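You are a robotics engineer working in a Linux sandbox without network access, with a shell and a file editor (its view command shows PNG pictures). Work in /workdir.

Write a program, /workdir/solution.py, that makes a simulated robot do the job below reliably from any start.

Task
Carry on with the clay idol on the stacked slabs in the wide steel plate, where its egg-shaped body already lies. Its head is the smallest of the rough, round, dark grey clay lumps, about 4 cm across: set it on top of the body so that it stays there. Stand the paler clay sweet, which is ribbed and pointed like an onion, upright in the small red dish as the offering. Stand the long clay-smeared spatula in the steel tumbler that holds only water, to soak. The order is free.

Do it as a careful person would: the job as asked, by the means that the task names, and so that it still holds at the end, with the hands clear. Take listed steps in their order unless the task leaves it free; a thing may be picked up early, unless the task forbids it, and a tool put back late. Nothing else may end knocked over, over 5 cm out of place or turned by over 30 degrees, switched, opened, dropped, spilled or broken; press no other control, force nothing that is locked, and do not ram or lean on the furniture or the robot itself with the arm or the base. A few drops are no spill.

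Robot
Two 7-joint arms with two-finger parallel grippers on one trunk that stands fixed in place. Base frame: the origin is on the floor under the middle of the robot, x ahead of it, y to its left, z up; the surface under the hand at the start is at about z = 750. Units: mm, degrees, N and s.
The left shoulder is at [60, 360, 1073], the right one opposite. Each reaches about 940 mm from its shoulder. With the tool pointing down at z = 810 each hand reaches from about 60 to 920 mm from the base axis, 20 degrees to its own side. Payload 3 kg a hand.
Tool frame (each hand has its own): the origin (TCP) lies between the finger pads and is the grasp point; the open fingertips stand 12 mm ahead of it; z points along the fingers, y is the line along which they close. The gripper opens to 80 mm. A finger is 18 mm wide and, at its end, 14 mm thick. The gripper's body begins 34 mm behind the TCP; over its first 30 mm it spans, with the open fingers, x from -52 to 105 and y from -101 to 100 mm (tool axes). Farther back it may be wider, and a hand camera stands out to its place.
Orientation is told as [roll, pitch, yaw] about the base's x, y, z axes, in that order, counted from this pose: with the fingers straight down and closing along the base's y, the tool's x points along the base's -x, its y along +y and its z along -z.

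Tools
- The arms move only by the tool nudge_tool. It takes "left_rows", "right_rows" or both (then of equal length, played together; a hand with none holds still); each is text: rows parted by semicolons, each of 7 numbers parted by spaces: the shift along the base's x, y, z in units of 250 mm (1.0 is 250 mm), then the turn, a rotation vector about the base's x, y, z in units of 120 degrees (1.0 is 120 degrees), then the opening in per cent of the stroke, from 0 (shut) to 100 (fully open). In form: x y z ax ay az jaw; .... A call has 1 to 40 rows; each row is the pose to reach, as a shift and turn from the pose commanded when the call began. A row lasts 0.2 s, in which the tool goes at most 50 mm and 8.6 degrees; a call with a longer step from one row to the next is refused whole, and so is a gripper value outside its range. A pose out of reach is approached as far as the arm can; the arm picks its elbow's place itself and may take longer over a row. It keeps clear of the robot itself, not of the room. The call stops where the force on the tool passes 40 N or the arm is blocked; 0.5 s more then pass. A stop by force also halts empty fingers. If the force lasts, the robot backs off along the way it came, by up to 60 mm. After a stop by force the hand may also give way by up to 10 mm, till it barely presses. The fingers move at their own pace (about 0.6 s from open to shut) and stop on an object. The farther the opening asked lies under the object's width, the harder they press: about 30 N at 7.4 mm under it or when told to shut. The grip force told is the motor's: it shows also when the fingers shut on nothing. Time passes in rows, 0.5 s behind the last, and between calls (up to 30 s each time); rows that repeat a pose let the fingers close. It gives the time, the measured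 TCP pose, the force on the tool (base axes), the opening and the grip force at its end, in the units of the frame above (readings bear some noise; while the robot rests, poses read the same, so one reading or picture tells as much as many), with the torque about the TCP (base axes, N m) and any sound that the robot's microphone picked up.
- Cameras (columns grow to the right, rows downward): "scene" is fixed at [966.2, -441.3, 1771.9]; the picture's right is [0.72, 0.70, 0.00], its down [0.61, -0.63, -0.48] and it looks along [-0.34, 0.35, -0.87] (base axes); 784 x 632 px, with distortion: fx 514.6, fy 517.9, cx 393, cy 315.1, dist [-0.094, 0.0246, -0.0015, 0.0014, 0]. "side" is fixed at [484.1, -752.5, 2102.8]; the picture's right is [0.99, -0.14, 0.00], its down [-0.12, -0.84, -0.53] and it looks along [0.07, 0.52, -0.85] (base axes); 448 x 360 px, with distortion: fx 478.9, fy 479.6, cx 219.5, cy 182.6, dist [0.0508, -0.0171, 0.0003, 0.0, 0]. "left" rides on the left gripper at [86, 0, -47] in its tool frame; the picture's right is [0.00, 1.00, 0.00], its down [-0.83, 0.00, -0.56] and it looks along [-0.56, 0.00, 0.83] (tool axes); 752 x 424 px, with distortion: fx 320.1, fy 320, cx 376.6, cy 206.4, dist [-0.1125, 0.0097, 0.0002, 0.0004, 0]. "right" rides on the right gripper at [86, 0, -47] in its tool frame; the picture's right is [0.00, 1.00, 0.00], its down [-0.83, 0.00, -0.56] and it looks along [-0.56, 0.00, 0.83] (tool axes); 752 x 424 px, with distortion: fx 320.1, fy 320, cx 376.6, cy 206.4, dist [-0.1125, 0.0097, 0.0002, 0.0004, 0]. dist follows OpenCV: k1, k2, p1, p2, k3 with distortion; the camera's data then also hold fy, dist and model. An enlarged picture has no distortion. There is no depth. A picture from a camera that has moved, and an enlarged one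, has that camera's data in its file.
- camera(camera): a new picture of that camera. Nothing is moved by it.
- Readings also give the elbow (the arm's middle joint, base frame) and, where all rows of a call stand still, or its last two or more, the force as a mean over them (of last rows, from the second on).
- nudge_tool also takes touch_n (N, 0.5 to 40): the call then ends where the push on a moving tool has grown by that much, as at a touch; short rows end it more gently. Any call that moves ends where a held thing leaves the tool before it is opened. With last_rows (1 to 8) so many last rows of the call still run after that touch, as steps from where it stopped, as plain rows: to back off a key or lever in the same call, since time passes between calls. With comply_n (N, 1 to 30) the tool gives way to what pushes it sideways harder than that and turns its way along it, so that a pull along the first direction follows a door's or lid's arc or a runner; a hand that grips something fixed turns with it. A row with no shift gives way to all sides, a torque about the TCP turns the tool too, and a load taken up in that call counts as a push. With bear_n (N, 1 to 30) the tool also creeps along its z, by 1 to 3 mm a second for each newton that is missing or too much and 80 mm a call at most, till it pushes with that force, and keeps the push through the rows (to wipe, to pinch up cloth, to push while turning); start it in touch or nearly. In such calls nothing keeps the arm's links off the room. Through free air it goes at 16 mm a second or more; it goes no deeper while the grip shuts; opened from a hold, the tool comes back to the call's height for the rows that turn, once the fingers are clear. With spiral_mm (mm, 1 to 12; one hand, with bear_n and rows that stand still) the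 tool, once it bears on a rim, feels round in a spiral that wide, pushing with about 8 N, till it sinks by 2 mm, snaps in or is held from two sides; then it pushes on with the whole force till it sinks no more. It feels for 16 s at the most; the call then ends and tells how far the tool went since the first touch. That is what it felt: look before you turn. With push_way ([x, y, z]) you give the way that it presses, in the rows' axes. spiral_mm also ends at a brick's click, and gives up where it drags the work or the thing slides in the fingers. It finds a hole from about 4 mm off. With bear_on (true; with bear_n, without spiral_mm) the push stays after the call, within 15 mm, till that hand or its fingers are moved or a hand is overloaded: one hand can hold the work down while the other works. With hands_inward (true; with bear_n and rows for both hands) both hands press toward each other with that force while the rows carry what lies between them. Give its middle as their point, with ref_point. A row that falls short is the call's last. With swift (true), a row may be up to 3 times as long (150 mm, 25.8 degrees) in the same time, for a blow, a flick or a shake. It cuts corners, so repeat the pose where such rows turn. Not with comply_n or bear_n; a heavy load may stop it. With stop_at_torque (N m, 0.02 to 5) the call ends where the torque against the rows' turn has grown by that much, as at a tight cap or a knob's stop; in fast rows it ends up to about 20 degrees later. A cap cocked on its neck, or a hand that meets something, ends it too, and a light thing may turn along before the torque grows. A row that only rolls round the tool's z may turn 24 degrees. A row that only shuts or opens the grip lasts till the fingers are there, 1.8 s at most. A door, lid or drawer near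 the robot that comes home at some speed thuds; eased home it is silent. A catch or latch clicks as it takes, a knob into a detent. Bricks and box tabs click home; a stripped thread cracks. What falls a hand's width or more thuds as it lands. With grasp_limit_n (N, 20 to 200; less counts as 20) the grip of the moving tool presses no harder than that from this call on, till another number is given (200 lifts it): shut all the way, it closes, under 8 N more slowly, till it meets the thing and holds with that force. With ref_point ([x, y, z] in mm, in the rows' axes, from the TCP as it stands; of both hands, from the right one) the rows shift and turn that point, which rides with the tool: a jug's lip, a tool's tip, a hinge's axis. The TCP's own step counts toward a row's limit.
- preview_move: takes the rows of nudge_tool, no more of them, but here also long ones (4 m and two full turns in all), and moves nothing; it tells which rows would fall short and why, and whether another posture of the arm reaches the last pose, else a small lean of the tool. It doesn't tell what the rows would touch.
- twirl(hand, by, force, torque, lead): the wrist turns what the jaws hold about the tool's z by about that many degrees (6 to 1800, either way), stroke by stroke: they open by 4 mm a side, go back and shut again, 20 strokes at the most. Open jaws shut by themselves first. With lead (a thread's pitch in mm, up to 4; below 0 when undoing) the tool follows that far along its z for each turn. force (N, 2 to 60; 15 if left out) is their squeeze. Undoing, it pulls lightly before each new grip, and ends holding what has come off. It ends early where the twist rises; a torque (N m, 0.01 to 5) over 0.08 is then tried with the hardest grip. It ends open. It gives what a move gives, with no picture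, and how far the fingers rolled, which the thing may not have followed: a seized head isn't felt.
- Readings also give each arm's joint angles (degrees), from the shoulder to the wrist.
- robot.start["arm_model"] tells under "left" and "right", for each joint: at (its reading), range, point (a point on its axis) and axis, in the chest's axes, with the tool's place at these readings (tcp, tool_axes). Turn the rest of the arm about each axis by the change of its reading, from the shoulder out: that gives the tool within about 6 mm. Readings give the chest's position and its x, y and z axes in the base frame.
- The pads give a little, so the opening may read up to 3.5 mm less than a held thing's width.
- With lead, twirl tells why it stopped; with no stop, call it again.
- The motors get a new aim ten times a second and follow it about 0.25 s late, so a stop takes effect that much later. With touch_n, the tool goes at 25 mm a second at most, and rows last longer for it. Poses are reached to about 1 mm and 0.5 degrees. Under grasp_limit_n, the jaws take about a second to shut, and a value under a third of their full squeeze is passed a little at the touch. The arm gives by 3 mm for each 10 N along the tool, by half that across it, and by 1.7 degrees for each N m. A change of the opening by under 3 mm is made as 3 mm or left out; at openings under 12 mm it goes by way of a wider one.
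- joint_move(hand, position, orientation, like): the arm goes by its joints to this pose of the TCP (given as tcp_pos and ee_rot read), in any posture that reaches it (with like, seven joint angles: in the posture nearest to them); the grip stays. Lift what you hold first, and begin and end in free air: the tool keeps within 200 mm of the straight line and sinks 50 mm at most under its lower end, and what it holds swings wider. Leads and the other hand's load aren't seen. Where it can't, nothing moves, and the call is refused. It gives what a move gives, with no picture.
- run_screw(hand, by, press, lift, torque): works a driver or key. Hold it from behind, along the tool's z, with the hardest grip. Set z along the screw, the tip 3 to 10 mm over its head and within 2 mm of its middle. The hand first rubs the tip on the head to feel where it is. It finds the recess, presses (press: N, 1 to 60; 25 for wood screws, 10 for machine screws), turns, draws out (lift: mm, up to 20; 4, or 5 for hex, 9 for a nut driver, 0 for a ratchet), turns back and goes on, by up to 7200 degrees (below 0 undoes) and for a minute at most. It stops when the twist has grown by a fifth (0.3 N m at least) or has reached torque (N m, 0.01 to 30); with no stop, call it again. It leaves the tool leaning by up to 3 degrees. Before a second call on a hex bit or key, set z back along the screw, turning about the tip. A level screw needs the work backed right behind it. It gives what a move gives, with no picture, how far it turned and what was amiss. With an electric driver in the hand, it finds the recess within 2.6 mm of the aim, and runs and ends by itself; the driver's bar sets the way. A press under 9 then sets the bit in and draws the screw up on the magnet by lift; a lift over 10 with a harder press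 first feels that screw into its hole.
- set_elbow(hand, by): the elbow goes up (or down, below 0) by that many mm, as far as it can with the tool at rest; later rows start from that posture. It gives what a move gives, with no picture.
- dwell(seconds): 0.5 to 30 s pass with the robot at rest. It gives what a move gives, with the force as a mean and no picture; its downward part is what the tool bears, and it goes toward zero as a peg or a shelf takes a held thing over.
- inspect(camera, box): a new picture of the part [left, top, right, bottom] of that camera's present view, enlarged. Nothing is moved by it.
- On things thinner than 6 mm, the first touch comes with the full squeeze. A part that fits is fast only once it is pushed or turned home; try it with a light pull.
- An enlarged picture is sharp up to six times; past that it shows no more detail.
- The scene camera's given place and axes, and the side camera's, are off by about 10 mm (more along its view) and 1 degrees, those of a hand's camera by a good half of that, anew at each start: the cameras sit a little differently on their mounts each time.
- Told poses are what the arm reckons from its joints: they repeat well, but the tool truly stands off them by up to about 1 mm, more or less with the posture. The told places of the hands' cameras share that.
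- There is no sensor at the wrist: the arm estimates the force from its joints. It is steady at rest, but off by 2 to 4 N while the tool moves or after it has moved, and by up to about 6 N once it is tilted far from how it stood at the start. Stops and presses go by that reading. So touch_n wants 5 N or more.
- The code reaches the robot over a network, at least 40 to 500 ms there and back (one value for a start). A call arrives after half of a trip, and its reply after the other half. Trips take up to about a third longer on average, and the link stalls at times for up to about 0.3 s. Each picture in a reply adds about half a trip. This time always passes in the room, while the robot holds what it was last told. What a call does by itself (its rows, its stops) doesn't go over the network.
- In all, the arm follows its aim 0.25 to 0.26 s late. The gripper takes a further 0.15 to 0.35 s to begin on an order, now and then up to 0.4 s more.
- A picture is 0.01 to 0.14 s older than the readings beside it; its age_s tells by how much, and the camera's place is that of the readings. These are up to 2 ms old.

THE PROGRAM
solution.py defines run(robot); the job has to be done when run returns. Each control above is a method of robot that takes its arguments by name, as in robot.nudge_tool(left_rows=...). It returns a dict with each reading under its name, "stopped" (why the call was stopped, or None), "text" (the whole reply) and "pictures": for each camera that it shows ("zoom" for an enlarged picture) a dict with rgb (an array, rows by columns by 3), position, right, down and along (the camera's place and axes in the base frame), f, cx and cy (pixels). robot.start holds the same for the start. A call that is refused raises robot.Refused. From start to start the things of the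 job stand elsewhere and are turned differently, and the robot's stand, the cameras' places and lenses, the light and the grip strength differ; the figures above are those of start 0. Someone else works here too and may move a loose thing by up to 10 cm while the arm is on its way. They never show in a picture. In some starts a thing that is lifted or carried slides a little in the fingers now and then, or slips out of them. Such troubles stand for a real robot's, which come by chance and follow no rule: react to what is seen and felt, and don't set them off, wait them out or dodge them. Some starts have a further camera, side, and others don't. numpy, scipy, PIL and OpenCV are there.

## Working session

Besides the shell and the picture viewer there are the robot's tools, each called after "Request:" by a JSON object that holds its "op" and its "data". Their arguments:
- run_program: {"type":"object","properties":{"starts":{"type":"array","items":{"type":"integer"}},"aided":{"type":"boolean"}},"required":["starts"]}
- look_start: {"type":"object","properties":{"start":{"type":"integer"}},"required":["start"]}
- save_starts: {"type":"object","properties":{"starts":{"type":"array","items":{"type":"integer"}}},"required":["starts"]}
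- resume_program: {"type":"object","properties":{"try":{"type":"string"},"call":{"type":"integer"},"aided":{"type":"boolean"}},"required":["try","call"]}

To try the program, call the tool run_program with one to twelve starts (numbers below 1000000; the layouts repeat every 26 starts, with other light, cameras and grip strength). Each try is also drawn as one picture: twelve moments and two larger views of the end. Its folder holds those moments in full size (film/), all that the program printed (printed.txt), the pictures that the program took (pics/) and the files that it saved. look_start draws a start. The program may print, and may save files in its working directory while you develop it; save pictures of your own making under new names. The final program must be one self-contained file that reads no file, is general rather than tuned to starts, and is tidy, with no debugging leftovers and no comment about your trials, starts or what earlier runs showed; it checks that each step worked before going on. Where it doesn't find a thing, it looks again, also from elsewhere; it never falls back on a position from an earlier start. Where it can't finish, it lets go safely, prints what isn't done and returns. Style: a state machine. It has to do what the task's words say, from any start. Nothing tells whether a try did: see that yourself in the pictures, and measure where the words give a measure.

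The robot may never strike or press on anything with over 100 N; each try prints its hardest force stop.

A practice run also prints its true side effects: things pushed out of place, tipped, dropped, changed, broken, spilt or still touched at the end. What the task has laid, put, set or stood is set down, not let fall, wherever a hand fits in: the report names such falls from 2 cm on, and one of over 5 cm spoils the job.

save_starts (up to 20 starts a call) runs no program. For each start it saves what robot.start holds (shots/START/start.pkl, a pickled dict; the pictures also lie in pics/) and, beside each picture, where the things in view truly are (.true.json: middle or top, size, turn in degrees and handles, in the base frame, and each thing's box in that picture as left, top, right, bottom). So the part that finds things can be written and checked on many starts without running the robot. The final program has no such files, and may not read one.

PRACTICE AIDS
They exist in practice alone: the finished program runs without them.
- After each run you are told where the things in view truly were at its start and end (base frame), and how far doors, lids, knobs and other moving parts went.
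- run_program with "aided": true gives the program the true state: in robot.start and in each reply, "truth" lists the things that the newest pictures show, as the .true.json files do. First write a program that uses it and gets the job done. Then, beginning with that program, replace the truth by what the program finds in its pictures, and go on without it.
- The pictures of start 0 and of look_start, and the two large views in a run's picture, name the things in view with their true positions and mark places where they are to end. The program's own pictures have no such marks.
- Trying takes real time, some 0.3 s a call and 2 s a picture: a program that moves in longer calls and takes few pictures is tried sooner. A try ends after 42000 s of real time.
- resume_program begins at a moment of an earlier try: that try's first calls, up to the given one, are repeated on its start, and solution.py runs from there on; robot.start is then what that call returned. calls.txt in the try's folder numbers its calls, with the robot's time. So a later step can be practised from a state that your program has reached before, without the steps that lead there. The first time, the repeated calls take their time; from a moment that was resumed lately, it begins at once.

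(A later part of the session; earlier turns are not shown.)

```bash
cd /workdir; cat my/parts/p3_sight.py
```

```text
# --------------------------------------------------------------------------- pictures

class Grid:
    """Square cells over the table; rows run along x and columns along y."""

    def __init__(self, low, high, cell):
        self.low, self.cell = np.array(low[:2], float), cell
        self.middle = np.add(low[:2], high[:2]) / 2
        self.x, self.y = np.meshgrid(np.arange(low[0], high[0], cell),
                                     np.arange(low[1], high[1], cell), indexing="ij")

    @classmethod
    def around(cls, centre, span, cell):
        return cls(np.subtract(centre[:2], span), np.add(centre[:2], span), cell)

    def points(self, z):
        return np.stack([self.x, self.y, np.broadcast_to(z, self.x.shape)], axis=-1)

    def distance(self, point):
        return np.hypot(self.x - point[0], self.y - point[1])

    def read(self, values, points):
        cells = np.rint((points[..., :2] - self.low) / self.cell).astype(int)
        cells = np.clip(cells, 0, np.array(values.shape) - 1)
        return values[cells[..., 0], cells[..., 1]]


def blur(image, sigma):
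    return cv2.GaussianBlur(image.astype(np.float32), (0, 0), sigma)


def log_colours(rgb):
    return np.log(blur(rgb, 1) + 6).transpose(2, 0, 1)


def table_colour(rgb):
    """The orange top's tint and brightness in a picture, or None if it is not in sight."""
    red, green, blue = log_colours(rgb)
    top = (red - green > 0.2) & (red - green < 0.8) & (green - blue > 0.25) & (red > 4.1)
    return (np.median((red - blue)[top]), np.median(red[top])) if top.mean() > 0.02 else None


class View:
    """A hand camera's picture, split into colour layers that can be read at points in space."""

    def __init__(self, picture, tool, width, blockers, table):
        self.rgb, self.tool, self.width, self.blockers = picture["rgb"], tool, width, blockers
        self.told = np.array([picture[name] for name in ("right", "down", "along")], float)
        self.focal = np.array([picture["f"], picture.get("fy", picture["f"])], float)
        self.middle = np.array([picture["cx"], picture["cy"]], float)
        self.dist = np.array(picture.get("dist", np.zeros(5)), float)
        red, green, blue = log_colours(self.rgb)
        tint, light = (red - blue) / table[0], np.exp(red - table[1])
        reddish = ramp(red - 2 * green + blue, 0.25, 0.55)
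        pale = np.maximum(ramp(tint, 0.6, 0.3), ramp(light, 0.33, 0.23)) * (1 - reddish)
        self.layers = {"red": reddish, "pale": pale, "grey": pale * ramp(light, 1.35, 1.15),
                       "covered": np.maximum(pale, reddish), "tint": tint, "light": light,
                       "shade": (red + green + blue) / 3}
        self.seat(np.zeros(4))

    def seat(self, mount):
        """Take the camera to be shifted and rolled so on its mount."""
        self.eye = self.tool.apply(LENS + mount[:3])
        self.axes = self.told @ turn(self.told[2], mount[3]).T
        self.hidden = None

    def pixels(self, points):
        x, y, z = np.moveaxis((points - self.eye) @ self.axes.T, -1, 0)
        x, y = x / np.maximum(z, 1), y / np.maximum(z, 1)
        r2 = x * x + y * y
        k1, k2, p1, p2 = self.dist[:4]
        near = np.minimum(r2, 4)
        gain = 1 + k1 * near + k2 * near * near
        flat = np.stack([x * gain + 2 * p1 * x * y + p2 * (near + 2 * x * x),
                         y * gain + 2 * p2 * x * y + p1 * (near + 2 * y * y)], axis=-1)
        return np.clip(self.middle + self.focal * flat, -5000, 5000)

    def scale(self, point):
        """Pixels to a millimetre at that point."""
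        return self.focal[0] / max((point - self.eye) @ self.axes[2], 20)

    def hide(self):
        """0 where the picture shows the room, NaN where the robot is in the way."""
        rows, columns = self.rgb.shape[:2]
        pixels = np.stack(np.meshgrid(np.arange(2, columns, 4.0), np.arange(2, rows, 4.0)), axis=-1)
        lens = np.array([[self.focal[0], 0, self.middle[0]], [0, self.focal[1], self.middle[1]], [0, 0, 1]])
        flat = cv2.undistortPoints(pixels.reshape(-1, 1, 2), lens, self.dist)[:, 0]
        rays = unit(np.c_[flat, np.ones(len(flat))] @ self.axes)
        blocked = passes(self.eye, rays, self.blockers).reshape(pixels.shape[:2])
        blocked = cv2.resize(blocked.astype(np.uint8), (columns, rows), interpolation=cv2.INTER_NEAREST)
        return np.where(blocked, np.nan, 0).astype(np.float32)

    def read(self, image, pixels):
        """Values at pixels; NaN outside the picture."""
        where = pixels.astype(np.float32).reshape(-1, pixels.shape[-2], 2)
        values = cv2.remap(image, where, None, cv2.INTER_LINEAR, borderValue=np.nan)
        return values.reshape(pixels.shape[:-1])

    def read_free(self, layer, pixels):
        """A layer's values at pixels; NaN also where the robot is in the way."""
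        if self.hidden is None:
            self.hidden = self.hide()
        return self.read(self.layers[layer], pixels) + self.read(self.hidden, pixels)

    def sample(self, layer, points):
        return self.read_free(layer, self.pixels(points))

    def bring_out_detail(self, point, grain):
        """Add a layer with the texture of that size (mm) at that distance, at even contrast."""
        size = grain * self.scale(point)
        detail = blur(self.layers["shade"], 0.6 * size) - blur(self.layers["shade"], 2.5 * size)
        self.layers["detail"] = detail / np.sqrt(blur(detail ** 2, 3 * size) + 0.008 ** 2)


def passes(eye, rays, balls):
    """Which rays from the eye go through one of the balls."""
    offsets = balls[:, :3] - eye
    along = rays @ offsets.T
    return ((along > 0) & ((offsets ** 2).sum(axis=1) - along ** 2 < balls[:, 3] ** 2)).any(axis=1)


def mean_of(values, missing, axis=None):
    """Mean of the values that are not NaN."""
    count = np.isfinite(values).sum(axis=axis)
    return np.where(count > 0, np.nansum(values, axis=axis) / np.maximum(count, 1), missing)


def climb(score, start, steps):
    """The nearby parameters that score best."""
    simplex = start + np.vstack([np.zeros(len(start)), np.diag(steps)])
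    return minimize(lambda x: -score(x), start, method="Nelder-Mead",
                    options={"initial_simplex": simplex, "xatol": 0.1, "fatol": 0.002}).x


def search(scores, lattice):
    """The best parameters on a lattice, refined. Gives (score, parameters)."""
    trials = lattice.reshape(len(lattice), -1).T.astype(float)
    start = trials[np.argmax(scores(trials))]
    best = climb(lambda x: scores(x[None])[0], start, np.full(len(start), 0.5))
    return float(scores(best[None])[0]), best


def correlation(seen, marks, floor):
    """How alike each row is to the marks, where both are known; faint patterns count for less."""
    known = np.isfinite(seen + marks)
    seen, marks = np.where(known, seen, 0), np.where(known, marks, 0)
    power = np.sqrt((seen ** 2).sum(axis=1) * (marks ** 2).sum(axis=1))
    return (seen * marks).sum(axis=1) / (power + floor * seen.shape[1])


def find_mount(views):
    """Fit the edges of the dark finger pads. Gives their contrast and the camera's shift and roll."""
    def edge(width, out):
        points = [(0, side * (width / 2 + y), out) for side in (-1, 1) for y in range(3, 9)]
        points += [(0, side * (width / 2 + PAD_THICKNESS + 0.75 * out), z)
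                   for side in (-1, 1) for z in range(-14, -1, 2)]
        return PAD_EDGE + points

    def contrast(shifts, reach):
        total = 0
        for view in views:
            for sign in (-1, 1):
                pixels = view.pixels(view.tool.apply(edge(view.width, sign * reach) - shifts[:, None]))
                light = np.minimum(view.read(view.layers["light"], pixels), 0.8)
                total = total + sign * mean_of(light, 0.4, axis=1)
        return total / len(views)

    def seated(mount, reach):
        for view in views:
            view.seat(mount)
        return contrast(np.zeros((1, 3)), reach)[0]

    seated(np.zeros(4), 1)
    shifts = np.mgrid[-18:19:1.5, -15:16:1.5, -18:19:1.5].reshape(3, -1).T
    mount = np.r_[shifts[np.argmax(contrast(shifts, 1.5))], 0]
    for reach in (1.0, 0.4):
        mount = climb(lambda x: 10 * seated(x, reach), mount, [reach] * 4)
    return seated(mount, 1.0), mount


# --------------------------------------------------------------------------- the things

def lathe(*profile):
    """Points on a solid of revolution with this (radius, height) profile."""
    return np.array([radius * heading(angle) + z * UP for radius, z in profile for angle in YAWS])


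def rod(*stations):
    """Points on a round rod along x, from (x, z, radius) stations."""
    return np.array([(x, radius * np.cos(a), z + radius * np.sin(a))
                     for x, z, radius in stations for a in np.arange(12) * np.pi / 6])


class Shape(NamedTuple):
    """A thing as the cameras and the planner know it. Its frame starts under it, on the table."""
    layer: str                           # the colour layer that shows it
    level: float                         # height of its outline as seen from above
    parts: list                          # convex point clouds
    balls: np.ndarray
    turns: bool = False                  # whether its yaw matters


HEAD_TOP = 34.0
SWEET_BELLY, SWEET_TIP = 11.5, 45.0
DISH_FLOOR, DISH_RIM = TABLE + 6, TABLE + 24
TUMBLER_FLOOR, TUMBLER_RIM = TABLE + 7, TABLE + 98
SPATULA_BLADE = np.array([166.0, 0.0, 10.0])     # its middle
SPATULA_SKIN = np.array(                 # lines along the top of its handle and its blade
    [[(x, y, 7.2 + 0.096 * x + np.sqrt(49 - y * y)) for x in np.linspace(25, 90, 60)] for y in (-4, -2, 0, 2, 4)]
    + [[(x, y * (1.1 - (x - 140) / 85), 3.7 + 0.235 * (x - 140)) for x in np.linspace(136, 196, 60)]
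       for y in np.linspace(-9, 9, 9)])
SHAPES = {
    "head": Shape("grey", 17, [lathe((9, 0), (17, 6), (20.5, 14), (20.5, 20), (17, 28), (8, HEAD_TOP))],
                  np.array([[0, 0, 18, 19.5]])),
    "sweet": Shape("grey", 14, [lathe((11, 0), (17, 5), (19, SWEET_BELLY), (18.3, 16.4), (15.8, 22.7),
                                      (2, SWEET_TIP))],
                   np.array([[0, 0, 17, 17], [0, 0, 38, 7.0]])),
    "dish": Shape("red", 24, [lathe((20, 0), (30, 11), (35, 24))], np.array([[0, 0, -9, 33.0]])),
    "tumbler": Shape("pale", 98, [lathe((35, 98))], np.array([[0, 0, 64, 34.0]])),
    "spatula": Shape("grey", 11,
                     [rod((0, 7.2, 4), (5, 7.6, 7), (50, 11.5, 7.3), (92, 16.2, 6.3), (105, 17.6, 4.5)),
                      np.array([(x, side * y, z) for side in (-1, 1) for x, y, z in
                                ((126, 2, 1), (134, 10, 2), (143, 13.5, 4), (205, 3, 18.5), (207, 1, 19))])],
                     np.array([(7, 0, 8, 8), (28, 0, 10, 8), (48, 0, 11, 8), (68, 0, 13, 8), (88, 0, 15, 8),
                               (106, 0, 17, 7), (125, 0, 7, 7), (145, 0, 13, 13), (165, 0, 11, 11),
                               (183, 0, 14, 8), (200, 0, 17, 6.0)]), turns=True),
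}


def middle_of(name, pose):
    return pose.apply(np.vstack(SHAPES[name].parts).mean(axis=0))


def resting(name, pose, floor=TABLE):
    """The pose, raised or lowered till the thing rests on the floor."""
    return pose.shifted((floor - pose.apply(np.vstack(SHAPES[name].parts))[:, 2].min()) * UP)


def outline_match(view, shape, pose):
    """How much more of the thing's colour lies just inside its outline than just outside.

    1 is a perfect match; NaN tells that too little of it is in view.
    """
    samples = []
    for part in shape.parts:
        points = pose.apply(part)
        hull = cv2.convexHull(view.pixels(points).astype(np.float32))[:, 0]
        hull = np.vstack([hull, hull[:1]])
        run = np.r_[0, np.cumsum(np.linalg.norm(np.diff(hull, axis=0), axis=1))]
        if run[-1] < 10:
            return np.nan
        rim = np.stack([np.interp(np.arange(64) * run[-1] / 64, run, axis) for axis in hull.T], axis=1)
        outward = unit((np.roll(rim, -1, axis=0) - np.roll(rim, 1, axis=0))[:, ::-1] * [1, -1] + 1e-9)
        outward *= np.sign((outward * (rim - rim.mean(axis=0))).sum()) * view.scale(points.mean(axis=0))
        offsets = np.array([-6, -3, -1.2, 1.2, 3, 6])[:, None, None]
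        samples.append(view.read_free(shape.layer, rim + offsets * outward))
    samples = np.hstack(samples)
    steps = samples[:3].mean(axis=0) - samples[3:].mean(axis=0)
    return np.nanmean(steps) if np.isfinite(steps).mean() > 0.55 else np.nan


def match(views, shape, pose):
    return float(mean_of(np.array([outline_match(view, shape, pose) for view in views]), -1.0))


def fit(views, shape, pose, turns=False):
    """Slide a thing over the table till its outline fits the views. Gives (match, pose)."""
    views = [view for view in views if np.isfinite(outline_match(view, shape, pose))]
    if not views:
        return -1.0, pose
    pivot = pose.apply(shape.balls[:, :3].mean(axis=0))

    def moved(x):
        swivel = turn(UP, x[2] if len(x) > 2 else 0)
        return Pose(pivot + swivel @ (pose.place - pivot) + [x[0], x[1], 0], swivel @ pose.axes)

    count = 3 if turns or shape.turns else 2
    best = moved(climb(lambda x: match(views, shape, moved(x)), np.zeros(count), [3, 3, 3][:count]))
    return match(views, shape, best), best


def from_above(views, layer, grid, z, missing):
    """A layer at that height, as the mean over the views."""
    points = grid.points(z)
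    return mean_of(np.array([view.sample(layer, points) for view in views]), missing, axis=0)


def stencil(shape, yaw, cell):
    """A filter that answers to the thing's top view, centred on the middle of its balls."""
    centre = shape.balls[:, :3].mean(axis=0)
    parts = [((part - centre) @ turn(UP, yaw).T)[:, 1::-1] / cell for part in shape.parts]
    half = int(np.abs(np.vstack(parts)).max() + 16 / cell)
    mask = np.zeros((2 * half + 1,) * 2, np.uint8)
    for part in parts:
        cv2.fillConvexPoly(mask, cv2.convexHull(np.rint((part + half) * 16).astype(np.int32)), 1, shift=4)
    inside = ndimage.distance_transform_edt(mask) > 1
    away = ndimage.distance_transform_edt(1 - mask) * cell
    around = (away > 4) & (away < 14)
    return (inside / inside.sum() - around / around.sum()).astype(np.float32)


def scan(views, shape, grid, count, allowed):
    """The likeliest places of a thing on the table, fitted. Gives (match, pose), the best first."""
    top = from_above(views, shape.layer, grid, TABLE + shape.level, 0.35).astype(np.float32)
    yaws = range(0, 360, 5) if shape.turns else [0]
    answers = np.array([cv2.filter2D(top, -1, stencil(shape, yaw, grid.cell)) for yaw in yaws])
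    answer, found = answers.max(axis=0) * allowed, []
    for _ in range(count):
        cell = np.unravel_index(np.argmax(answer), answer.shape)
        if answer[cell] < 0.25:
            break
        centre = np.array([grid.x[cell], grid.y[cell], TABLE])
        answer[grid.distance(centre) < 30] = 0
        yaw = yaws[np.argmax(answers[:, cell[0], cell[1]])]
        for axes in (turn(UP, yaw + flip) for flip in ((0, 180) if shape.turns else (0,))):
            origin = centre - axes @ at(shape.balls[:, :3].mean(axis=0), 0)
            found.append(fit(views, shape, Pose(origin, axes)))
    return sorted(found, key=lambda entry: -entry[0])


def ribs(view, centre):
    """Read the shading of a small round thing as ribs that run together in a point.

    Gives the roughness that such ribs do not explain, and the point's offset from the centre.
    """
    across = unit(np.cross(view.axes[1], centre - view.eye))
    plane = np.array([across, unit(np.cross(centre - view.eye, across))])
    spots = np.mgrid[-18:18.1:0.25, -18:18.1:0.25].transpose(1, 2, 0)
    patch = view.read(view.layers["shade"], view.pixels(centre + spots @ plane))
    patch = np.nan_to_num(patch, nan=float(mean_of(patch, 0.0)))
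    detail = blur(patch, 2) - blur(patch, 10)
    slopes = np.stack(np.gradient(detail), axis=-1)[::3, ::3]
    inner = np.linalg.norm(spots[::3, ::3], axis=-1) < 13.5
    spots, slopes = spots[::3, ::3][inner], slopes[inner]
    size = np.linalg.norm(slopes, axis=1, keepdims=True)
    slopes = slopes / (size + np.median(size) + 1e-9)
    tips = np.mgrid[-34:35, -34:35].reshape(2, -1).T + 0.1
    radial = (unit(spots - tips[:, None]) * slopes).sum(axis=2)
    misfit = (radial ** 2).sum(axis=1) / max((slopes ** 2).sum(), 1e-9)
    return float(detail[::3, ::3][inner].std() * np.sqrt(2 * misfit.min())), tips[np.argmin(misfit)] @ plane


def rim_shine(view, place):
    """How much brighter than its inside the tumbler's rim shows, if it stands about there."""
    def contrast(shifts):
        feet = at(place, TABLE) + np.c_[shifts, np.zeros(len(shifts))][:, None]
        rim, inside = (view.sample("shade", feet + lathe((radius, 98))) for radius in (34, 28))
        return np.nan_to_num(np.clip(rim - inside, -0.5, 0.5)).mean(axis=1)

    return search(contrast, np.mgrid[-6:7, -6:7])[0]


# --------------------------------------------------------------------------- the room

def boundary(profile, places, rising):
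    """Where a profile of how covered the table is steps up (or down) most, and by how much."""
    window = np.r_[np.ones(12), -np.ones(12)] / 12
    steps = np.convolve(profile, window if rising else -window, mode="valid")
    best = int(np.nanargmax(np.nan_to_num(steps, nan=-1)))
    return (places[best + 11] + places[best + 12]) / 2, steps[best]


def find_bounds(views):
    """The table's near edge (x) and the wall at its left end (y)."""
    grid = Grid((120, -500), (640, 800), 2.5)
    covered = from_above(views, "covered", grid, TABLE, np.nan)
    edge, clear_edge = boundary(mean_of(covered[:, grid.y[0] < 400], np.nan, axis=1), grid.x[:, 0], False)
    beyond = (grid.x[:, 0] > edge + 20) & (grid.x[:, 0] < edge + 300)
    wall, clear_wall = boundary(mean_of(covered[beyond], np.nan, axis=0), grid.y[0], True)
    if not min(clear_edge, clear_wall) > 0.35:
        raise Setback("the table's edges are not clear")
    return edge, wall


def find_vase(views, grid):
    """Where the tall dark red vase stands, or None: the nearest end of a large red patch."""
    found = []
    for view in views:
        red = np.nan_to_num(view.sample("red", grid.points(TABLE + 30)))
        labels, count = ndimage.label(blur(red, 3) > 0.4)
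        for label in range(1, count + 1):
            patch = labels == label
            if patch.sum() * grid.cell ** 2 > 9000:
                reach = grid.distance(view.eye)
                front = patch & (reach < reach[patch].min() + 25)
                foot = np.array([grid.x[front].mean(), grid.y[front].mean(), 0])
                found.append((patch.sum(), foot + 50 * unit(at(foot - view.eye, 0))))
    return max(found, key=lambda entry: entry[0])[1] if found else None


def find_clutter(views, grid):
    """For each cell, how far it is from the nearest large thing that covers the table."""
    points = grid.points(TABLE + 10)
    covered = np.fmin.reduce([view.sample("covered", points) for view in views])
    large = ndimage.binary_opening(blur(np.nan_to_num(covered), 2) > 0.5, iterations=int(24 / grid.cell))
    return (ndimage.distance_transform_edt(~large) - ndimage.distance_transform_edt(large)) * grid.cell


PLATE_RADIUS, PLATE_RIM = 160.0, TABLE + 20


def find_plate(views, grid):
    """The middle of the wide plate with the blue-grey slabs, and how well it matches."""
    def disc(image, inner, outer):
        half = int(outer / grid.cell) + 1
        reach = np.hypot(*np.mgrid[-half:half + 1, -half:half + 1]) * grid.cell
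        ring = ((reach >= inner) & (reach < outer)).astype(np.float32)
        return cv2.filter2D(image.astype(np.float32), -1, ring / ring.sum())

    covered = from_above(views, "covered", grid, PLATE_RIM, 0.5)
    slabs = ramp(from_above(views, "tint", grid, PLATE_RIM, 0.3), 0.15, -0.05)
    answer = (disc(covered, PLATE_RADIUS - 25, PLATE_RADIUS) - disc(covered, PLATE_RADIUS + 4, PLATE_RADIUS + 25)
              + disc(slabs, 0, 75))
    cell = np.unravel_index(np.argmax(answer), answer.shape)
    return float(answer[cell]), np.array([grid.x[cell], grid.y[cell], TABLE])


def find_change(before, now, grid, allowed):
    """Where two pictures from one place differ most over a lump's width. Gives (difference, point)."""
    points = grid.points(TABLE + 35)
    change = np.nan_to_num(now.sample("shade", points) - before.sample("shade", points))
    change = np.minimum(np.abs(change - np.median(change)), 0.25)
    answer = blur(change * allowed, 10 / grid.cell)
    cell = np.unravel_index(np.argmax(answer), answer.shape)
    return float(answer[cell]), points[cell]


def relief(views, grid, highest=TABLE + 116):
    """Heights of textured surfaces, from where the views agree; NaN where they do not."""
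    heights = np.arange(TABLE + 4, highest, 1.5)
    for view in views:
        view.bring_out_detail(at(grid.middle, highest - 66), grid.cell)
    scores = []
    for z in heights:
        points = grid.points(z)
        seen = np.nan_to_num([view.sample("detail", points) for view in views])
        power = (seen ** 2).sum(axis=0)
        agree = (seen.sum(axis=0) ** 2 - power) / (len(views) - 1)
        scores.append(blur(agree, 3) / (blur(power, 3) + 0.1 * len(views)))
    return np.where(np.max(scores, axis=0) > 0.5, heights[np.argmax(scores, axis=0)], np.nan)


def leaning_handle(views, place):
    """How much of a straight line that rises outward from the tumbler's rim the relief shows."""
    grid = Grid.around(place, 66, 1.5)
    heights = relief(views, grid, TUMBLER_RIM + 100) - TUMBLER_RIM
    out = np.arange(38, 58.0)
    rays = np.array([grid.read(heights, place + out[:, None] * heading(yaw)) for yaw in range(0, 360, 3)])
    return max((np.abs(rays - slope * (out - 22)) < 12).mean(axis=1).max() for slope in np.arange(1.4, 3, 0.2))


class Summit(NamedTuple):
    """The highest rounded thing in a relief."""
    top: np.ndarray
    lengthwise: np.ndarray
    area: float
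    spots: np.ndarray                    # points on it ...
    marks: np.ndarray                    # ... and their texture


def find_summit(views, grid, allowed=True):
    heights = ndimage.median_filter(np.nan_to_num(relief(views, grid), nan=TABLE), size=7)
    heights = np.where(allowed, heights, TABLE)
    reach = int(8 / grid.cell)
    disc = np.hypot(*np.mgrid[-reach:reach + 1, -reach:reach + 1]) <= reach + 0.3
    broad = ndimage.grey_opening(ndimage.grey_closing(heights, size=5), footprint=disc, mode="constant")
    peak = np.unravel_index(np.argmax(broad), broad.shape)
    labels, _ = ndimage.label(broad > broad[peak] - 10)
    cap = ndimage.binary_fill_holes(labels == labels[peak])
    spots = grid.points(np.maximum(heights, broad[peak] - 10))[cap]
    lengthwise = np.linalg.eigh(np.cov(spots[:, :2].T))[1][:, 1]
    marks = mean_of(np.array([view.sample("detail", spots) for view in views]), 0.0, axis=0)
    return Summit(at(spots.mean(axis=0), np.percentile(spots[:, 2], 90)), at(lengthwise, 0),
                  cap.sum() * grid.cell ** 2, spots, marks)


def find_again(view, summit):
    """How far a summit lies from where it was measured, by its texture. Gives (likeness, shift)."""
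    view.bring_out_detail(summit.top, 1.0)

    def likeness(shifts):
        spots = summit.spots + np.c_[shifts, np.zeros(len(shifts))][:, None]
        return correlation(view.sample("detail", spots), summit.marks, 0.05)

    score, shift = search(likeness, np.mgrid[-12:13, -12:13])
    return score, at(shift, 0)


def smears(view, places, axes):
    """The pattern along the spatula's upper side, for stacked poses of it in the tool frame."""
    spots = view.tool.apply(SPATULA_SKIN.reshape(-1, 3) @ axes.transpose(0, 2, 1) + places[:, None])
    shade = view.read(view.layers["shade"], view.pixels(spots))
    shade = shade.reshape(len(places), *SPATULA_SKIN.shape[:2])
    return np.tanh((shade[..., 2:] - shade[..., :-2]) / 0.15).reshape(len(places), -1)


def find_slide(before, now, grip):
    """How the spatula has slid between the finger pads from one picture to the next.

    Gives the likeness of its pattern and the new grip.
    """
    marks = smears(before, grip.place[None], grip.axes[None])[0]
    along, across = grip.axes[:, 0], grip.axes[:, 2]

    def grips(slides):
        turns = Rotation.from_rotvec(slides[:, 2:] * [0, 1, 0], degrees=True).as_matrix()
        return turns @ grip.place + slides[:, :1] * along + slides[:, 1:2] * across, turns @ grip.axes

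    score, slide = search(lambda slides: correlation(smears(now, *grips(slides)), marks, 0.01),
                          np.mgrid[-15:15.1:1.25, -9:9.1:3, -15:15.1:1.5])
    return score, Pose(*(part[0] for part in grips(slide[None])))
```

```bash
cd /workdir; cat my/parts/p4_scene.py
```

```text
# --------------------------------------------------------------------------- what is where

# Places of the hand cameras for a survey: hand, x, y and the tool's lean. The further ones are
# only used when something is still missing.
SURVEY_HEIGHT = TABLE + 430
STANDS = ([("right", 370, -200, 25), ("left", 370, 200, 25), ("right", 370, -470, 25),
           ("left", 400, 360, 20), ("left", 440, 40, 8)],
          [("left", 300, 0, 30), ("left", 540, 250, 15), ("right", 300, -330, 30),
           ("right", 540, -200, 15), ("right", 500, -600, 15)])
REACH = 700.0                            # how far from a shoulder things are looked for
GOOD_MATCH = {"head": 0.5, "sweet": 0.55, "dish": 0.45, "tumbler": 0.42, "spatula": 0.55}
ROUGH = 0.048                            # between the sweet's roughness and a lump's
SWEET_LYING = 118.0                      # its tilt when it has fallen over


def viewing(point, distance, slants=(0,), leans=(20, 32, 8)):
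    """Ways to put a hand camera at that distance from a point, so far off the vertical."""
    ways = []
    for slant in slants:
        for rank, lean in enumerate(leans):
            if -28 <= slant + lean - LENS_PITCH <= 2:
                for yaw in range(-180, 180, 30):
                    axes = attitude(yaw, lean)
                    eye = point + distance * turn(heading(yaw + 90), -slant) @ UP
                    ways.append(Way(0.5 * rank + abs(slant - slants[0]) / 5, [Pose(eye - axes @ LENS, axes)]))
    return ways


class Scene:
    """Finds the things of the job and keeps the planner's room in step with what is seen."""

    def __init__(self, rig):
        self.rig, self.room = rig, rig.room
        self.poses = {}
        self.plate = None
        self.body = None
        self.bare_plate = None           # a hand, its posture and its picture of the plate without the head

    def note(self, name, pose):
        self.poses[name] = pose
        balls = SHAPES[name].balls
        self.room.put(name, [(x, y, radius + 3, z + radius + 1)
                             for (x, y, z), radius in zip(pose.apply(balls[:, :3]), balls[:, 3])])

    def forget(self, name):
        self.poses.pop(name, None)
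        self.room.drop(name)

    def table_grid(self):
        return Grid((self.room.edge - 30, -900), (1050, self.room.wall + 15), 2.5)

    def candidates(self, views, name, count, near=None):
        """The likeliest places of a thing within the arms' reach, or only around a point."""
        grid = self.table_grid() if near is None else Grid.around(near, 150, 2.5)
        reach = np.min([grid.distance(hand.chain.shoulder) for hand in self.rig.hands], axis=0)
        allowed = (reach < REACH) & (grid.x > self.room.edge) & (grid.y < self.room.wall)
        return scan(views, SHAPES[name], grid, count, allowed)

    # the survey

    def stand(self, hand, eye, lean):
        """Bring a hand's camera to a place, looking ahead and down. Tells whether that is possible."""
        axes = attitude(0, lean)
        ways = [Way(0, [Pose(np.array(eye, float) - axes @ LENS, axes)])]
        if hand.try_to_go(ways):
            return True
        hand.other.park()
        return bool(hand.try_to_go(ways))

    def calibrate(self, hand):
        """Seat a camera by its fingers, seen against the bare front of the table."""
        for x, y, lean in ((290, 200, 35), (330, 120, 45), (290, 280, 40), (370, 200, 25)):
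            if self.stand(hand, (x, y * hand.chain.outward, TABLE + 330), lean):
                views = []
                for opening in (45, 80):
                    hand.glide(opening=opening, rest=2)
                    views.append(hand.look())
                contrast, mount = find_mount(views)
                if contrast > 0.3:
                    hand.mount = mount
                    return
        raise Setback(f"the {hand.side} camera does not show its fingers clearly")

    def survey(self, wanted):
        """Look over the whole table for the wanted things, from further places if need be."""
        views = []
        for stands in STANDS:
            for side, x, y, lean in stands:
                hand = getattr(self.rig, side)
                if self.stand(hand, (x, y, SURVEY_HEIGHT), lean):
                    views.append(hand.look())
                if self.room.clutter is None and len(views) >= 2:
                    self.room.edge, self.room.wall = find_bounds(views)
            if self.room.clutter is None:
                self.furnish(views)
            wanted = self.find_things(views, wanted)
            if not wanted:
                break

    def furnish(self, views):
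        """Tell the planner about the things that are no part of the job."""
        grid = self.table_grid()
        self.room.clutter = grid, find_clutter(views, grid)
        vase = find_vase(views, grid)
        if vase is not None:
            self.room.put("vase", [(*vase[:2], 80, TABLE + 430), (*vase[:2], 150, TABLE + 750, TABLE + 380)])

    def find_things(self, views, wanted):
        """Note the wanted things that the views show, and give those that they do not."""
        if self.plate is None:
            likeness, centre = find_plate(views, self.table_grid())
            if likeness > 1.0:
                self.plate = centre
                self.room.put("plate", [(*centre[:2], PLATE_RADIUS + 3, PLATE_RIM)])
                self.room.put("idol", [(*centre[:2], 75, TABLE + 105)])
        for name in wanted & {"dish", "tumbler", "spatula"}:
            if not (self.take_best(name, views) or self.look_closer(name, views)):
                self.poses.pop(name, None)
        round_ones = wanted & {"head", "sweet"}
        for name in round_ones:
            self.forget(name)
        for likeness, pose in self.candidates(views, "sweet", 6) if round_ones else ():
            if round_ones and likeness > 0.3 and not self.is_taken(pose.place):
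                with suppress(OutOfReach):
                    round_ones -= self.examine(pose.place, round_ones)
        return wanted - self.known()

    def known(self):
        return set(self.poses) | ({"plate"} if self.plate is not None else set())

    def take_best(self, name, views, near=None, margin=0.0):
        """Note a thing where it matches best. Tells whether it matches well there."""
        for likeness, pose in self.candidates(views, name, 3 if near is None else 1, near)[:1]:
            if likeness > GOOD_MATCH[name] + margin:
                self.note(name, pose)
                return True
        return False

    def is_taken(self, point):
        """Whether a known thing lies there, so that it cannot be a loose lump or sweet."""
        return self.room.gaps(at(point, TABLE + 5)[None], np.zeros(1), ("dish",))[0] < 6

    # closer looks

    def bring_camera(self, ways, hands):
        """Take one of the ways with the first hand that can, and give that hand.

        While a thing is held, the holding hand does the looking.
        """
        for hand in [hand for hand in hands if len(hand.load)] or hands:
            if hand.can_do(ways, Setting(beside=PARKED)):
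                hand.other.park()
                if hand.try_to_go(ways):
                    return hand
        raise OutOfReach("no camera can be brought there")

    def look_down_on(self, point, height=215, aside=0):
        """Gives a hand and its picture, in which the point lies so far beside the middle."""
        ways = [Way(way.cost + extra / 30, [way.poses[0] @ Pose(np.array([0.0, aside, 0.0]))])
                for extra in (0, 60, 130) for way in viewing(at(point, TABLE), height + extra, (0, 10, -10, -20))]
        hand = self.bring_camera(ways, self.rig.nearest_first(point))
        return hand, hand.look()

    def look_closer(self, name, views):
        """Check from straight above what the views, perhaps through glare, only hint at."""
        for likeness, pose in self.candidates(views, name, 3)[:1]:
            if likeness > GOOD_MATCH[name] - 0.17:
                middle = middle_of(name, pose)
                with suppress(OutOfReach):
                    return self.take_best(name, [self.look_down_on(middle, 300)[1]], middle, margin=0.1)
        return False

    def examine(self, point, wanted):
        """Look closely at the small round things near a point; note and give the wanted ones."""
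        hand, view = self.look_down_on(point)
        found = set()
        for likeness, pose in self.candidates([view], "sweet", 3, point):
            if likeness > 0.45 and wanted - found and not self.is_taken(pose.place):
                name, pose = self.tell_apart(hand.zoom(view, pose.apply(15 * UP), 42), pose)
                if name in wanted and name not in found:
                    self.note(name, pose)
                    found.add(name)
        return found

    def tell_apart(self, view, rough):
        """The head or the sweet, and its pose; None for what is neither."""
        dish = self.poses.get("dish")
        floor = DISH_FLOOR if dish is not None and apart(dish.place, rough.place) < 30 else TABLE
        likeness, upright = fit([view], SHAPES["sweet"], rough.at_height(floor))
        belly = upright.apply(SWEET_BELLY * UP)
        roughness, tip = ribs(view, belly)
        if roughness > ROUGH:
            likeness, pose = fit([view], SHAPES["head"], upright)
            return "head" if likeness > GOOD_MATCH["head"] else None, pose
        sight = unit(view.eye - belly)
        astray = tip - (SWEET_TIP - SWEET_BELLY) * (UP - sight * sight[2])
        options = [(likeness + 0.1 * (np.linalg.norm(astray) < 10), upright)]
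        tilts = (SWEET_LYING,) if floor == TABLE else (35, 70, 100)
        for angle in tilts if np.linalg.norm(astray) > 6 else ():
            for yaw in (0, 180):
                axes = turn(UP, bearing(astray) + yaw) @ turn([0, 1, 0], angle)
                pose = resting("sweet", Pose(belly - 14 * axes[:, 2], axes), floor)
                options.append(fit([view], SHAPES["sweet"], pose, turns=True))
        likeness, pose = max(options, key=lambda option: option[0])
        return "sweet" if likeness > GOOD_MATCH["sweet"] else None, pose

    def follow(self, view, name):
        """Check a thing against a new picture, as it may have been moved. Tells whether it is seen."""
        shape, pose = SHAPES[name], self.poses[name]
        if np.isnan(outline_match(view, shape, pose)):
            shape = shape._replace(parts=shape.parts[:1])
        likeness, fitted = fit([view], shape, pose)
        if likeness > GOOD_MATCH[name] + 0.2:
            self.note(name, fitted)
            return True
        inside = view.sample(shape.layer, pose.apply(np.vstack(shape.parts) * 0.7
                                                     + np.vstack(shape.parts).mean(axis=0) * 0.3))
        return likeness > 0.25 and mean_of(inside, 0.0) > 0.6

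    def keep_track(self, view, name):
        """Make sure by a new picture where the dish or the tumbler stands."""
        if not (self.follow(view, name) or self.take_best(name, [view], self.poses[name].place, margin=0.1)):
            raise Setback(f"the {name} is not where it was")

    def watch_neighbours(self, view, but):
        """Note where the dish and the tumbler are now, if the picture shows them elsewhere."""
        for name in {"dish", "tumbler"} & set(self.poses) - {but}:
            if match([view], SHAPES[name], self.poses[name]) < 0.3:
                self.take_best(name, [view], self.poses[name].place, margin=0.2)

    # the idol

    def stereo(self, point, height, zoom=None):
        """A hand and its four pictures of a place, from the corners of a small square above it."""
        corners = np.array([(28, 28, 0), (-28, 28, 0), (-28, -28, 0), (28, -28, 0)], float)
        ways = [Way(way.cost, way.poses + [way.poses[0].shifted(corner) for corner in corners])
                for way in viewing(at(point, TABLE), height, (0, 10), (28, 20))]
        hand = self.bring_camera(ways, self.rig.nearest_first(point))
        middle, views = hand.pose, []
        for corner in corners:
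            hand.move(middle.shifted(corner), rest=2)
            view = hand.look()
            views.append(hand.zoom(view, at(point, TABLE + 60), zoom) if zoom else view)
        return hand, views

    def summit_near(self, point):
        return find_summit(self.stereo(point, 270, zoom=55)[1], Grid.around(point, 55, 1.0))

    def find_body(self):
        """Measure the egg-shaped body, the highest thing on the slabs."""
        hand, views = self.stereo(self.plate, 330)
        self.bare_plate = self.bare_plate or (hand, hand.posture, views[-1])
        body = self.summit_near(find_summit(views, Grid.around(self.plate, 85, 1.5)).top)
        if not (TABLE + 45 < body.top[2] < TABLE + 85 and 700 < body.area < 3000):
            self.plate = None
            raise Setback("the idol's body is not clear")
        self.body = body
        self.room.put("idol", [(*(body.top + s * body.lengthwise)[:2], 23, body.top[2] + 2) for s in (-12, 12)])

    def beside_body(self, grid):
        return np.all([grid.distance(post) > post[2] + 1 for post in self.room.posts["idol"]], axis=0)

    def find_in_plate(self):
        """The top of a lump that has come to lie in the plate since it was first seen, or None."""
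        hand, posture, before = self.bare_plate
        hand.other.park()
        if not hand.travel(posture):
            raise Setback("no camera can be brought over the plate")
        grid = Grid.around(self.plate, PLATE_RADIUS, 1.5)
        allowed = (grid.distance(self.plate) < PLATE_RADIUS) & self.beside_body(grid)
        difference, point = find_change(before, hand.look(), grid, allowed)
        if difference < 0.11:
            return None
        _, views = self.stereo(point, 270, zoom=60)
        for _ in range(3):
            grid = Grid.around(point, 27, 1.0)
            lump = find_summit(views, grid, (grid.distance(point) < 26) & self.beside_body(grid))
            point = lump.top
        return lump if lump.top[2] > TABLE + 25 and 300 < lump.area < 1600 else None
```

```bash
cd /workdir; cat my/parts/p5_errands.py
```

```text
# --------------------------------------------------------------------------- the three errands

def hovering(pose, lean):
    """Poses that lead down to a pose with that lean, which the camera sees from the first two."""
    near = pose.backed(40)
    high = near.backed(20)
    height = SWING_FLOOR + 30 + max(lean, -2 * lean) / 3
    return [high.at_height(max(height, high.place[2] + 20)), near, pose]


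class Errand:
    """Bringing one thing to its place. A grip is the thing's pose in the tool frame."""

    name = ""
    duty = ""
    needs = ""                           # what else has to be found for it
    target = ""                          # what it is set on or into
    opening = 56.0
    least_width = 0.0                    # the jaws stand at least this far apart on the thing
    force = 25
    carried_blind = False                # the camera does not see the target on the way down

    def __init__(self, scene):
        self.scene, self.room = scene, scene.room

    @property
    def pose(self):
        return self.scene.poses[self.name]

    def prepare(self):
        """Measure what the survey does not tell about the thing's place."""

    def find_place(self):
        """Look once more for the target near where it was. Tells whether it is there."""
        place = self.scene.poses[self.target].place
        return any(self.scene.take_best(self.target, [self.scene.look_down_on(place, 270, aside)[1]], place)
                   for aside in (90, -90))

    def seems_done(self):
        return False

    def seek(self):
        """Look for the thing, which has left the fingers, where the survey cannot see it."""

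    def follow(self, view):
        return self.scene.follow(view, self.name)

    def purposes(self):
        """What the hand may come down for, the best first."""
        return "deliver", "relay", "push"

    def ways(self, purpose):
        return self.pushes() if purpose == "push" else self.grasps()

    def around_it(self, purpose):
        """What the way down to the thing is planned with."""
        return Setting(0 if purpose == "push" else self.opening, ignore=(self.name,))

    def pushes(self):
        """Ways to shove it with shut fingers from a corner, where they do not fit, into the open."""
        balls, middle, ways = SHAPES[self.name].balls, middle_of(self.name, self.pose), []
        centres, radii = self.pose.apply(balls[:, :3]), balls[:, 3]
        levels = [TABLE + 5, PLATE_RIM + 2][:1 + ((centres[:, 2] + radii).max() > PLATE_RIM + 10)]
        for course in YAWS:
            ahead = heading(course)
            path = centres + np.arange(0, 91, 10)[:, None, None] * ahead
            room = np.minimum(self.room.gaps(path, radii, (self.name,)),
                              path[..., 0] - radii - self.room.edge).min(axis=1)
            if room[0] < -14 or room.min() < room[0] - 2 or room[-1] < max(room[0] + 15, 20):
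                continue
            behind = ((middle - centres) @ ahead + radii).max() + 20
            cost = 6 * ramp(room[-1], 100, 20) + 3 * ramp(self.room.clutter_gaps(path[-1], radii).min(), 30, -10)
            for tips, side, lean in product(levels, (180, 90, -90), (0, 20, 40, -18)):
                axes = attitude(course + side, lean)
                start = Pose(at(middle - behind * ahead - 10 * axes[:, 2], tips + fingertip_drop(axes)), axes)
                ways.append(Way(cost + abs(lean) / 20 + (tips > PLATE_RIM),
                                [*hovering(start, lean), start.shifted((behind + 55) * ahead)]))
        return ways

    def midway(self, purpose):
        """The middle of the way that the thing has to go."""
        goal = self.scene.plate if self.needs == "plate" else self.scene.poses[self.target].place
        return (self.pose.place + goal) / 2 if purpose == "deliver" else self.pose.place

    def load(self, grip):
        balls = SHAPES[self.name].balls
        return np.c_[grip.apply(balls[:, :3]), balls[:, 3] - 3]

    def close(self, hand):
        hand.glide(opening=0, grasp_limit_n=self.force, rest=1)

    def is_held(self, hand):
        return hand.width > self.least_width and hand.squeeze > 2

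    def let_go(self, hand):
        hand.glide(opening=hand.width + 6, rest=1)
        hand.load = NO_LOAD
        hand.glide(opening=self.opening)

    def lower(self, hand, pose, early):
        """Go down to a pose till something is felt; that must not be more than `early` before it."""
        hand.glide(pose, pace=2, touch_n=5)
        if not self.is_held(hand):
            raise Setback(f"the {self.name} has slipped out")
        if np.linalg.norm(hand.pose.place - pose.place) > early:
            raise Setback(f"the {self.name} met something on its way down")

    def turned_ways(self, tool):
        """How the hand may be turned about its closing axis to lay the thing down, with costs."""
        return [(0, tool)]

    def resting_places(self, grip, tool):
        """Ways to lay the thing down on a free part of the table that both hands can reach."""
        spots = np.mgrid[330:520:30, -330:340:30].reshape(2, -1).T.astype(float)
        spots = np.c_[spots, np.full(len(spots), TABLE + 10)]
        spots = spots[spots[:, 0] > self.room.edge + 90]
        room = np.minimum(self.room.gaps(spots, 0, (self.name,)), self.room.clutter_gaps(spots, 0))
        costs = 6 * ramp(room, 140, 40) + np.hypot(spots[:, 0] - 420, spots[:, 1]) / 150
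        ways = []
        for k in np.argsort(costs)[:10]:
            for extra, turned in self.turned_ways(tool):
                for yaw in range(-180, 180, 30):
                    thing = turned.yawed(yaw) @ grip
                    thing = resting(self.name, thing.shifted(at(spots[k] - middle_of(self.name, thing), 0)))
                    end = (thing @ grip.inverse()).shifted(UP)
                    if thing.apply(SHAPES[self.name].balls[:, :3])[:, 0].min() > self.room.edge + 40:
                        ways.append(Way(costs[k] + extra, [end.shifted(115 * UP), end.shifted(15 * UP), end]))
        return ways


class HeadErrand(Errand):
    name, duty = "head", "the head is not on the idol's body"
    needs, target = "plate", "idol"
    least_width = 27.0
    lump = None                          # its top as measured after it has fallen into the plate

    def prepare(self):
        if self.scene.body is None:
            self.scene.find_body()

    def find_place(self):
        self.prepare()
        return True

    def in_plate(self):
        return apart(self.pose.place, self.scene.plate) < PLATE_RADIUS

    def seek(self):
        self.lump = self.scene.find_in_plate()
        if self.lump is not None:
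            self.scene.note("head", Pose(self.lump.top - HEAD_TOP * UP))

    def follow(self, view):
        if not self.in_plate():
            return super().follow(view)
        likeness, shift = find_again(view, self.lump)
        self.scene.note("head", Pose(self.lump.top + shift - HEAD_TOP * UP))
        return likeness > 0.3

    def around_it(self, purpose):
        return super().around_it(purpose)._replace(target=("plate",) if self.in_plate() else ())

    def grasps(self):
        """From any side; in the plate so that both fingers come down beside the slabs and the body."""
        inward = unit(at(self.scene.body.top - self.pose.place, 0)) * self.in_plate()
        middle, ways = self.pose.apply((21 if self.in_plate() else 18.5) * UP), []
        for lean, yaw in product((0, 10, -10, 20, -18, 30, 36, 42), YAWS):
            axes = attitude(yaw, lean)
            ways.append(Way(max(lean, -2 * lean) / 12 + 8 * abs(axes[:, 1] @ inward),
                            hovering(Pose(middle, axes), lean)))
        return ways

    def close(self, hand):
        """The clay is soft, so the jaws close in small steps till they just press on it."""
        for opening in np.arange(45, self.least_width, -3.1):
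            hand.glide(opening=opening, grasp_limit_n=20)
            if hand.squeeze > 4.8:
                hand.glide(rest=1)
                if hand.squeeze > 4.8:
                    return

    def is_held(self, hand):
        return hand.width > self.least_width and hand.squeeze > 0.8

    def deliveries(self, grip, tool):
        body, ways = self.scene.body, []
        for yaw in YAWS:
            turned = tool.yawed(yaw)
            end = turned.shifted(body.top - (turned @ grip).place)
            low = end.shifted(14 * UP).backed(18)
            ways.append(Way(2 * abs(turned.axes[:, 1] @ body.lengthwise),
                            [low.shifted(45 * UP), low, end.shifted(10 * UP), end]))
        return ways

    def set_down(self, hand, way, grip):
        _, low, over, end = way.poses
        hand.creep(low)
        view = hand.look()
        likeness, shift = find_again(hand.zoom(view, self.scene.body.top, 40), self.scene.body)
        if likeness < 0.3:
            self.scene.body = None
            raise Setback("the body is not where it was")
        hand.creep(over.shifted(shift))
        self.lower(hand, end.shifted(shift - 5 * UP), early=13)
        hand.glide(hand.pose.shifted(-3 * UP), pace=2, rest=3)
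        hand.glide(hand.pose.shifted(2 * UP), pace=2)
        self.let_go(hand)
        self.scene.note("head", Pose(self.scene.body.top + shift))
        hand.move(hand.pose.shifted(20 * UP).backed(40), pace=10)

    def is_done(self):
        self.prepare()
        body = self.scene.body
        summit = self.scene.summit_near(body.top)
        return summit.top[2] > body.top[2] + 22 and apart(summit.top, body.top) < 20


class SweetErrand(Errand):
    name, duty = "sweet", "the sweet does not stand in the red dish"
    needs = target = "dish"
    least_width = 28.0
    TIPS = 9.5                           # the fingertips' height on it: just under its widest part

    @property
    def opening(self):
        return 74.0 if self.leans_in_dish() else 56.0

    def in_dish(self):
        poses = self.scene.poses
        return (poses.keys() >= {"sweet", "dish"}
                and apart(self.pose.apply(SWEET_BELLY * UP), poses["dish"].place) < 22)

    def seems_done(self):
        return self.in_dish() and tilt(self.pose.axes[:, 2]) < 15

    def leans_in_dish(self):
        return self.in_dish() and tilt(self.pose.axes[:, 2]) < 60

    def purposes(self):
        return ("straighten",) if self.leans_in_dish() else super().purposes()

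    def grasps(self):
        """Upright, it is taken by its belly from any side; fallen, so that it can be turned up.

        Where it leans in the dish, the jaws come down around it in the plane of its lean.
        """
        axis = self.pose.axes[:, 2]
        belly = self.pose.apply(SWEET_BELLY * UP)
        if self.leans_in_dish():
            choices = [(abs(lean) / 10, bearing(axis) + yaw, lean) for lean in (0, 10, 20) for yaw in (-90, 90)]
            belly, tips = at(self.scene.poses["dish"].place, DISH_RIM + 14), DISH_RIM + 3
        elif tilt(axis) < 15:
            choices = [(abs(lean) / 10, yaw, lean) for lean in (0, 10, -10, 20, 30, 38) for yaw in YAWS]
            tips = TABLE + self.TIPS
        else:
            choices = [((45 - lean if yaw == 0 else lean + 25) / 8 + abs(askew) / 4,
                        bearing(axis) + yaw + askew, lean)
                       for lean in range(-25, 46, 5) for yaw in (0, 180) for askew in (0, 22, -22)]
            tips = max(belly[2] - 9, DISH_RIM + 1.5 if self.in_dish() else 0)
        ways = []
        for cost, yaw, lean in choices:
            axes = attitude(yaw, lean)
            rise = tips + fingertip_drop(axes) - belly[2]
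            place = belly + rise * (UP - axes[:, 2]) / (1 + abs(axes[2, 2]))
            ways.append(Way(cost, hovering(Pose(place, axes), lean)))
        return ways

    def straighten(self, hand):
        """The closing jaws push its point back to the middle of the dish."""
        for opening in (*range(66, 33, -4), 45, 60):
            hand.glide(opening=opening, grasp_limit_n=20)

    def turned_ways(self, tool):
        return [(0, Pose(tool.place, turn(tool.axes[:, 1], angle) @ tool.axes)) for angle in range(-75, 76, 5)]

    def resting_places(self, grip, tool):
        ways = super().resting_places(grip, tool)
        tilts = [tilt((way.poses[-1] @ grip).axes[:, 2]) for way in ways]
        limit = max(tilt((tool @ grip).axes[:, 2]) - 30, 1)
        return [Way(way.cost + angle / 3, way.poses) for way, angle in zip(ways, tilts) if angle < limit]

    def deliveries(self, grip, tool):
        """The fingers do not fit into the dish: they stop just over its rim."""
        dish, ways = self.scene.poses["dish"], []
        for _, leaned in self.turned_ways(tool):
            angle = tilt((leaned @ grip).axes[:, 2])
            for yaw in YAWS if angle < 4 else ():
                turned = leaned.yawed(yaw)
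                end = turned.shifted(dish.place - (turned @ grip).place)
                end = end.at_height(max(end.place[2] + DISH_FLOOR - TABLE,
                                        DISH_RIM + 1 + fingertip_drop(end.axes)))
                over = end.shifted(12 * UP)
                ways.append(Way(0, [over.backed(35).at_height(SWING_FLOOR + 38), over.backed(35), over, end]))
        return ways

    def set_down(self, hand, way, grip):
        planned = self.scene.poses["dish"].place
        for pose in way.poses[1:3]:
            self.scene.keep_track(hand.look(), "dish")
            shift = self.scene.poses["dish"].place - planned
            if not hand.can_glide([pose.shifted(shift), way.poses[-1].shifted(shift)], Setting(target=("dish",))):
                raise Setback("the way to the dish is not free")
            hand.creep(pose.shifted(shift))
        self.lower(hand, way.poses[-1].shifted(shift), early=8)
        self.let_go(hand)
        self.scene.note("sweet", Pose(at(planned + shift, DISH_FLOOR)))
        hand.move(hand.pose.backed(40), pace=10)

    def is_done(self):
        self.scene.forget("sweet")
        self.scene.examine(self.scene.poses["dish"].place, {"sweet"})
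        return self.seems_done()


class SpatulaErrand(Errand):
    name, duty = "spatula", "the spatula does not stand in the tumbler"
    needs = target = "tumbler"
    opening, least_width, force = 36.0, 6.0, 45
    carried_blind = True
    first_sight = None                   # how it looked in the hand when it was taken

    def grasps(self):
        """By the handle, best with the fingers leaning toward the blade."""
        ridge = self.pose.apply(np.linspace((0, 0, 14), (108, 0, 24), 28))
        ways = []
        for along in (55, 42, 70, 85, 97):
            for flip, sign in ((180, 1), (0, -1)):
                for lean in (-18, -10, 0, 10, 20, 28, 35):
                    axes = attitude(bearing(self.pose.axes[:, 0]) + flip, lean)
                    grasp = Pose(self.pose.apply([along, 0, 0]), axes)
                    grasp = grasp.at_height(TABLE + max(7.5 + along / 10, 2.5 + fingertip_drop(axes)))
                    x, _, z = grasp.inverse().apply(ridge).T
                    if not ((x > PALM[0] - 2) & (z < PALM[2] + 1)).any():
                        ways.append(Way((35 - sign * lean) / 12 + abs(along - 55) / 15,
                                        [grasp.shifted(125 * UP), grasp.shifted(40 * UP), grasp]))
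        return ways

    def close(self, hand):
        super().close(hand)
        self.first_sight = hand.look()

    def deliveries(self, grip, tool):
        """Blade first, leaning a little, straight down the middle of the tumbler to its floor.

        That takes a grip with the fingers leaning toward the blade and the camera on its side.
        """
        tumbler, ways = self.scene.poses["tumbler"].place, []
        suits = grip.axes[0, 0] > 0 and grip.axes[2, 0] > np.sin(np.radians(15))
        for cost, pitch in ((0, 81), (0.3, 75), (0.5, 88)) if suits else ():
            for yaw in YAWS:
                axes = turn(UP, yaw) @ turn([0, 1, 0], pitch)
                blade = Pose(at(tumbler - axes @ SPATULA_BLADE, 0), axes)
                end = resting("spatula", blade, TUMBLER_FLOOR + 1) @ grip.inverse()
                ways.append(Way(cost, [end.shifted(115 * UP), end]))
        return ways

    def set_down(self, hand, way, grip):
        """The camera sees into the tumbler only from a little above its rim, with the blade inside."""
        tumbler = self.scene.poses["tumbler"].place
        likeness, slid = find_slide(self.first_sight, hand.look(), grip)
        if likeness < 0.45:
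            raise Setback("the spatula has shifted in the fingers")
        over, end = (pose @ grip @ slid.inverse() for pose in way.poses)
        if not hand.can_glide([over, end], Setting(target=("tumbler",))):
            raise Setback("the way into the tumbler is not free")
        short = max(TUMBLER_RIM + 18 - end.apply(LENS)[2], 0)
        hand.creep(over)
        hand.creep(end.shifted((short + 22) * UP))
        self.lower(hand, end.shifted(short * UP), early=18)
        if rim_shine(hand.look(), tumbler) < 0.24:
            raise Setback("the tumbler is not around the blade")
        if short > 1:
            self.lower(hand, end, early=18)
        self.let_go(hand)
        hand.move(hand.pose.backed(60), pace=10)
        self.room.put("spatula", [(*tumbler[:2], 85, TUMBLER_RIM + 95)])
        hand.withdraw(70)

    def is_done(self):
        tumbler = self.scene.poses["tumbler"].place
        return leaning_handle(self.scene.stereo(tumbler, 400)[1], tumbler) > 0.55
```

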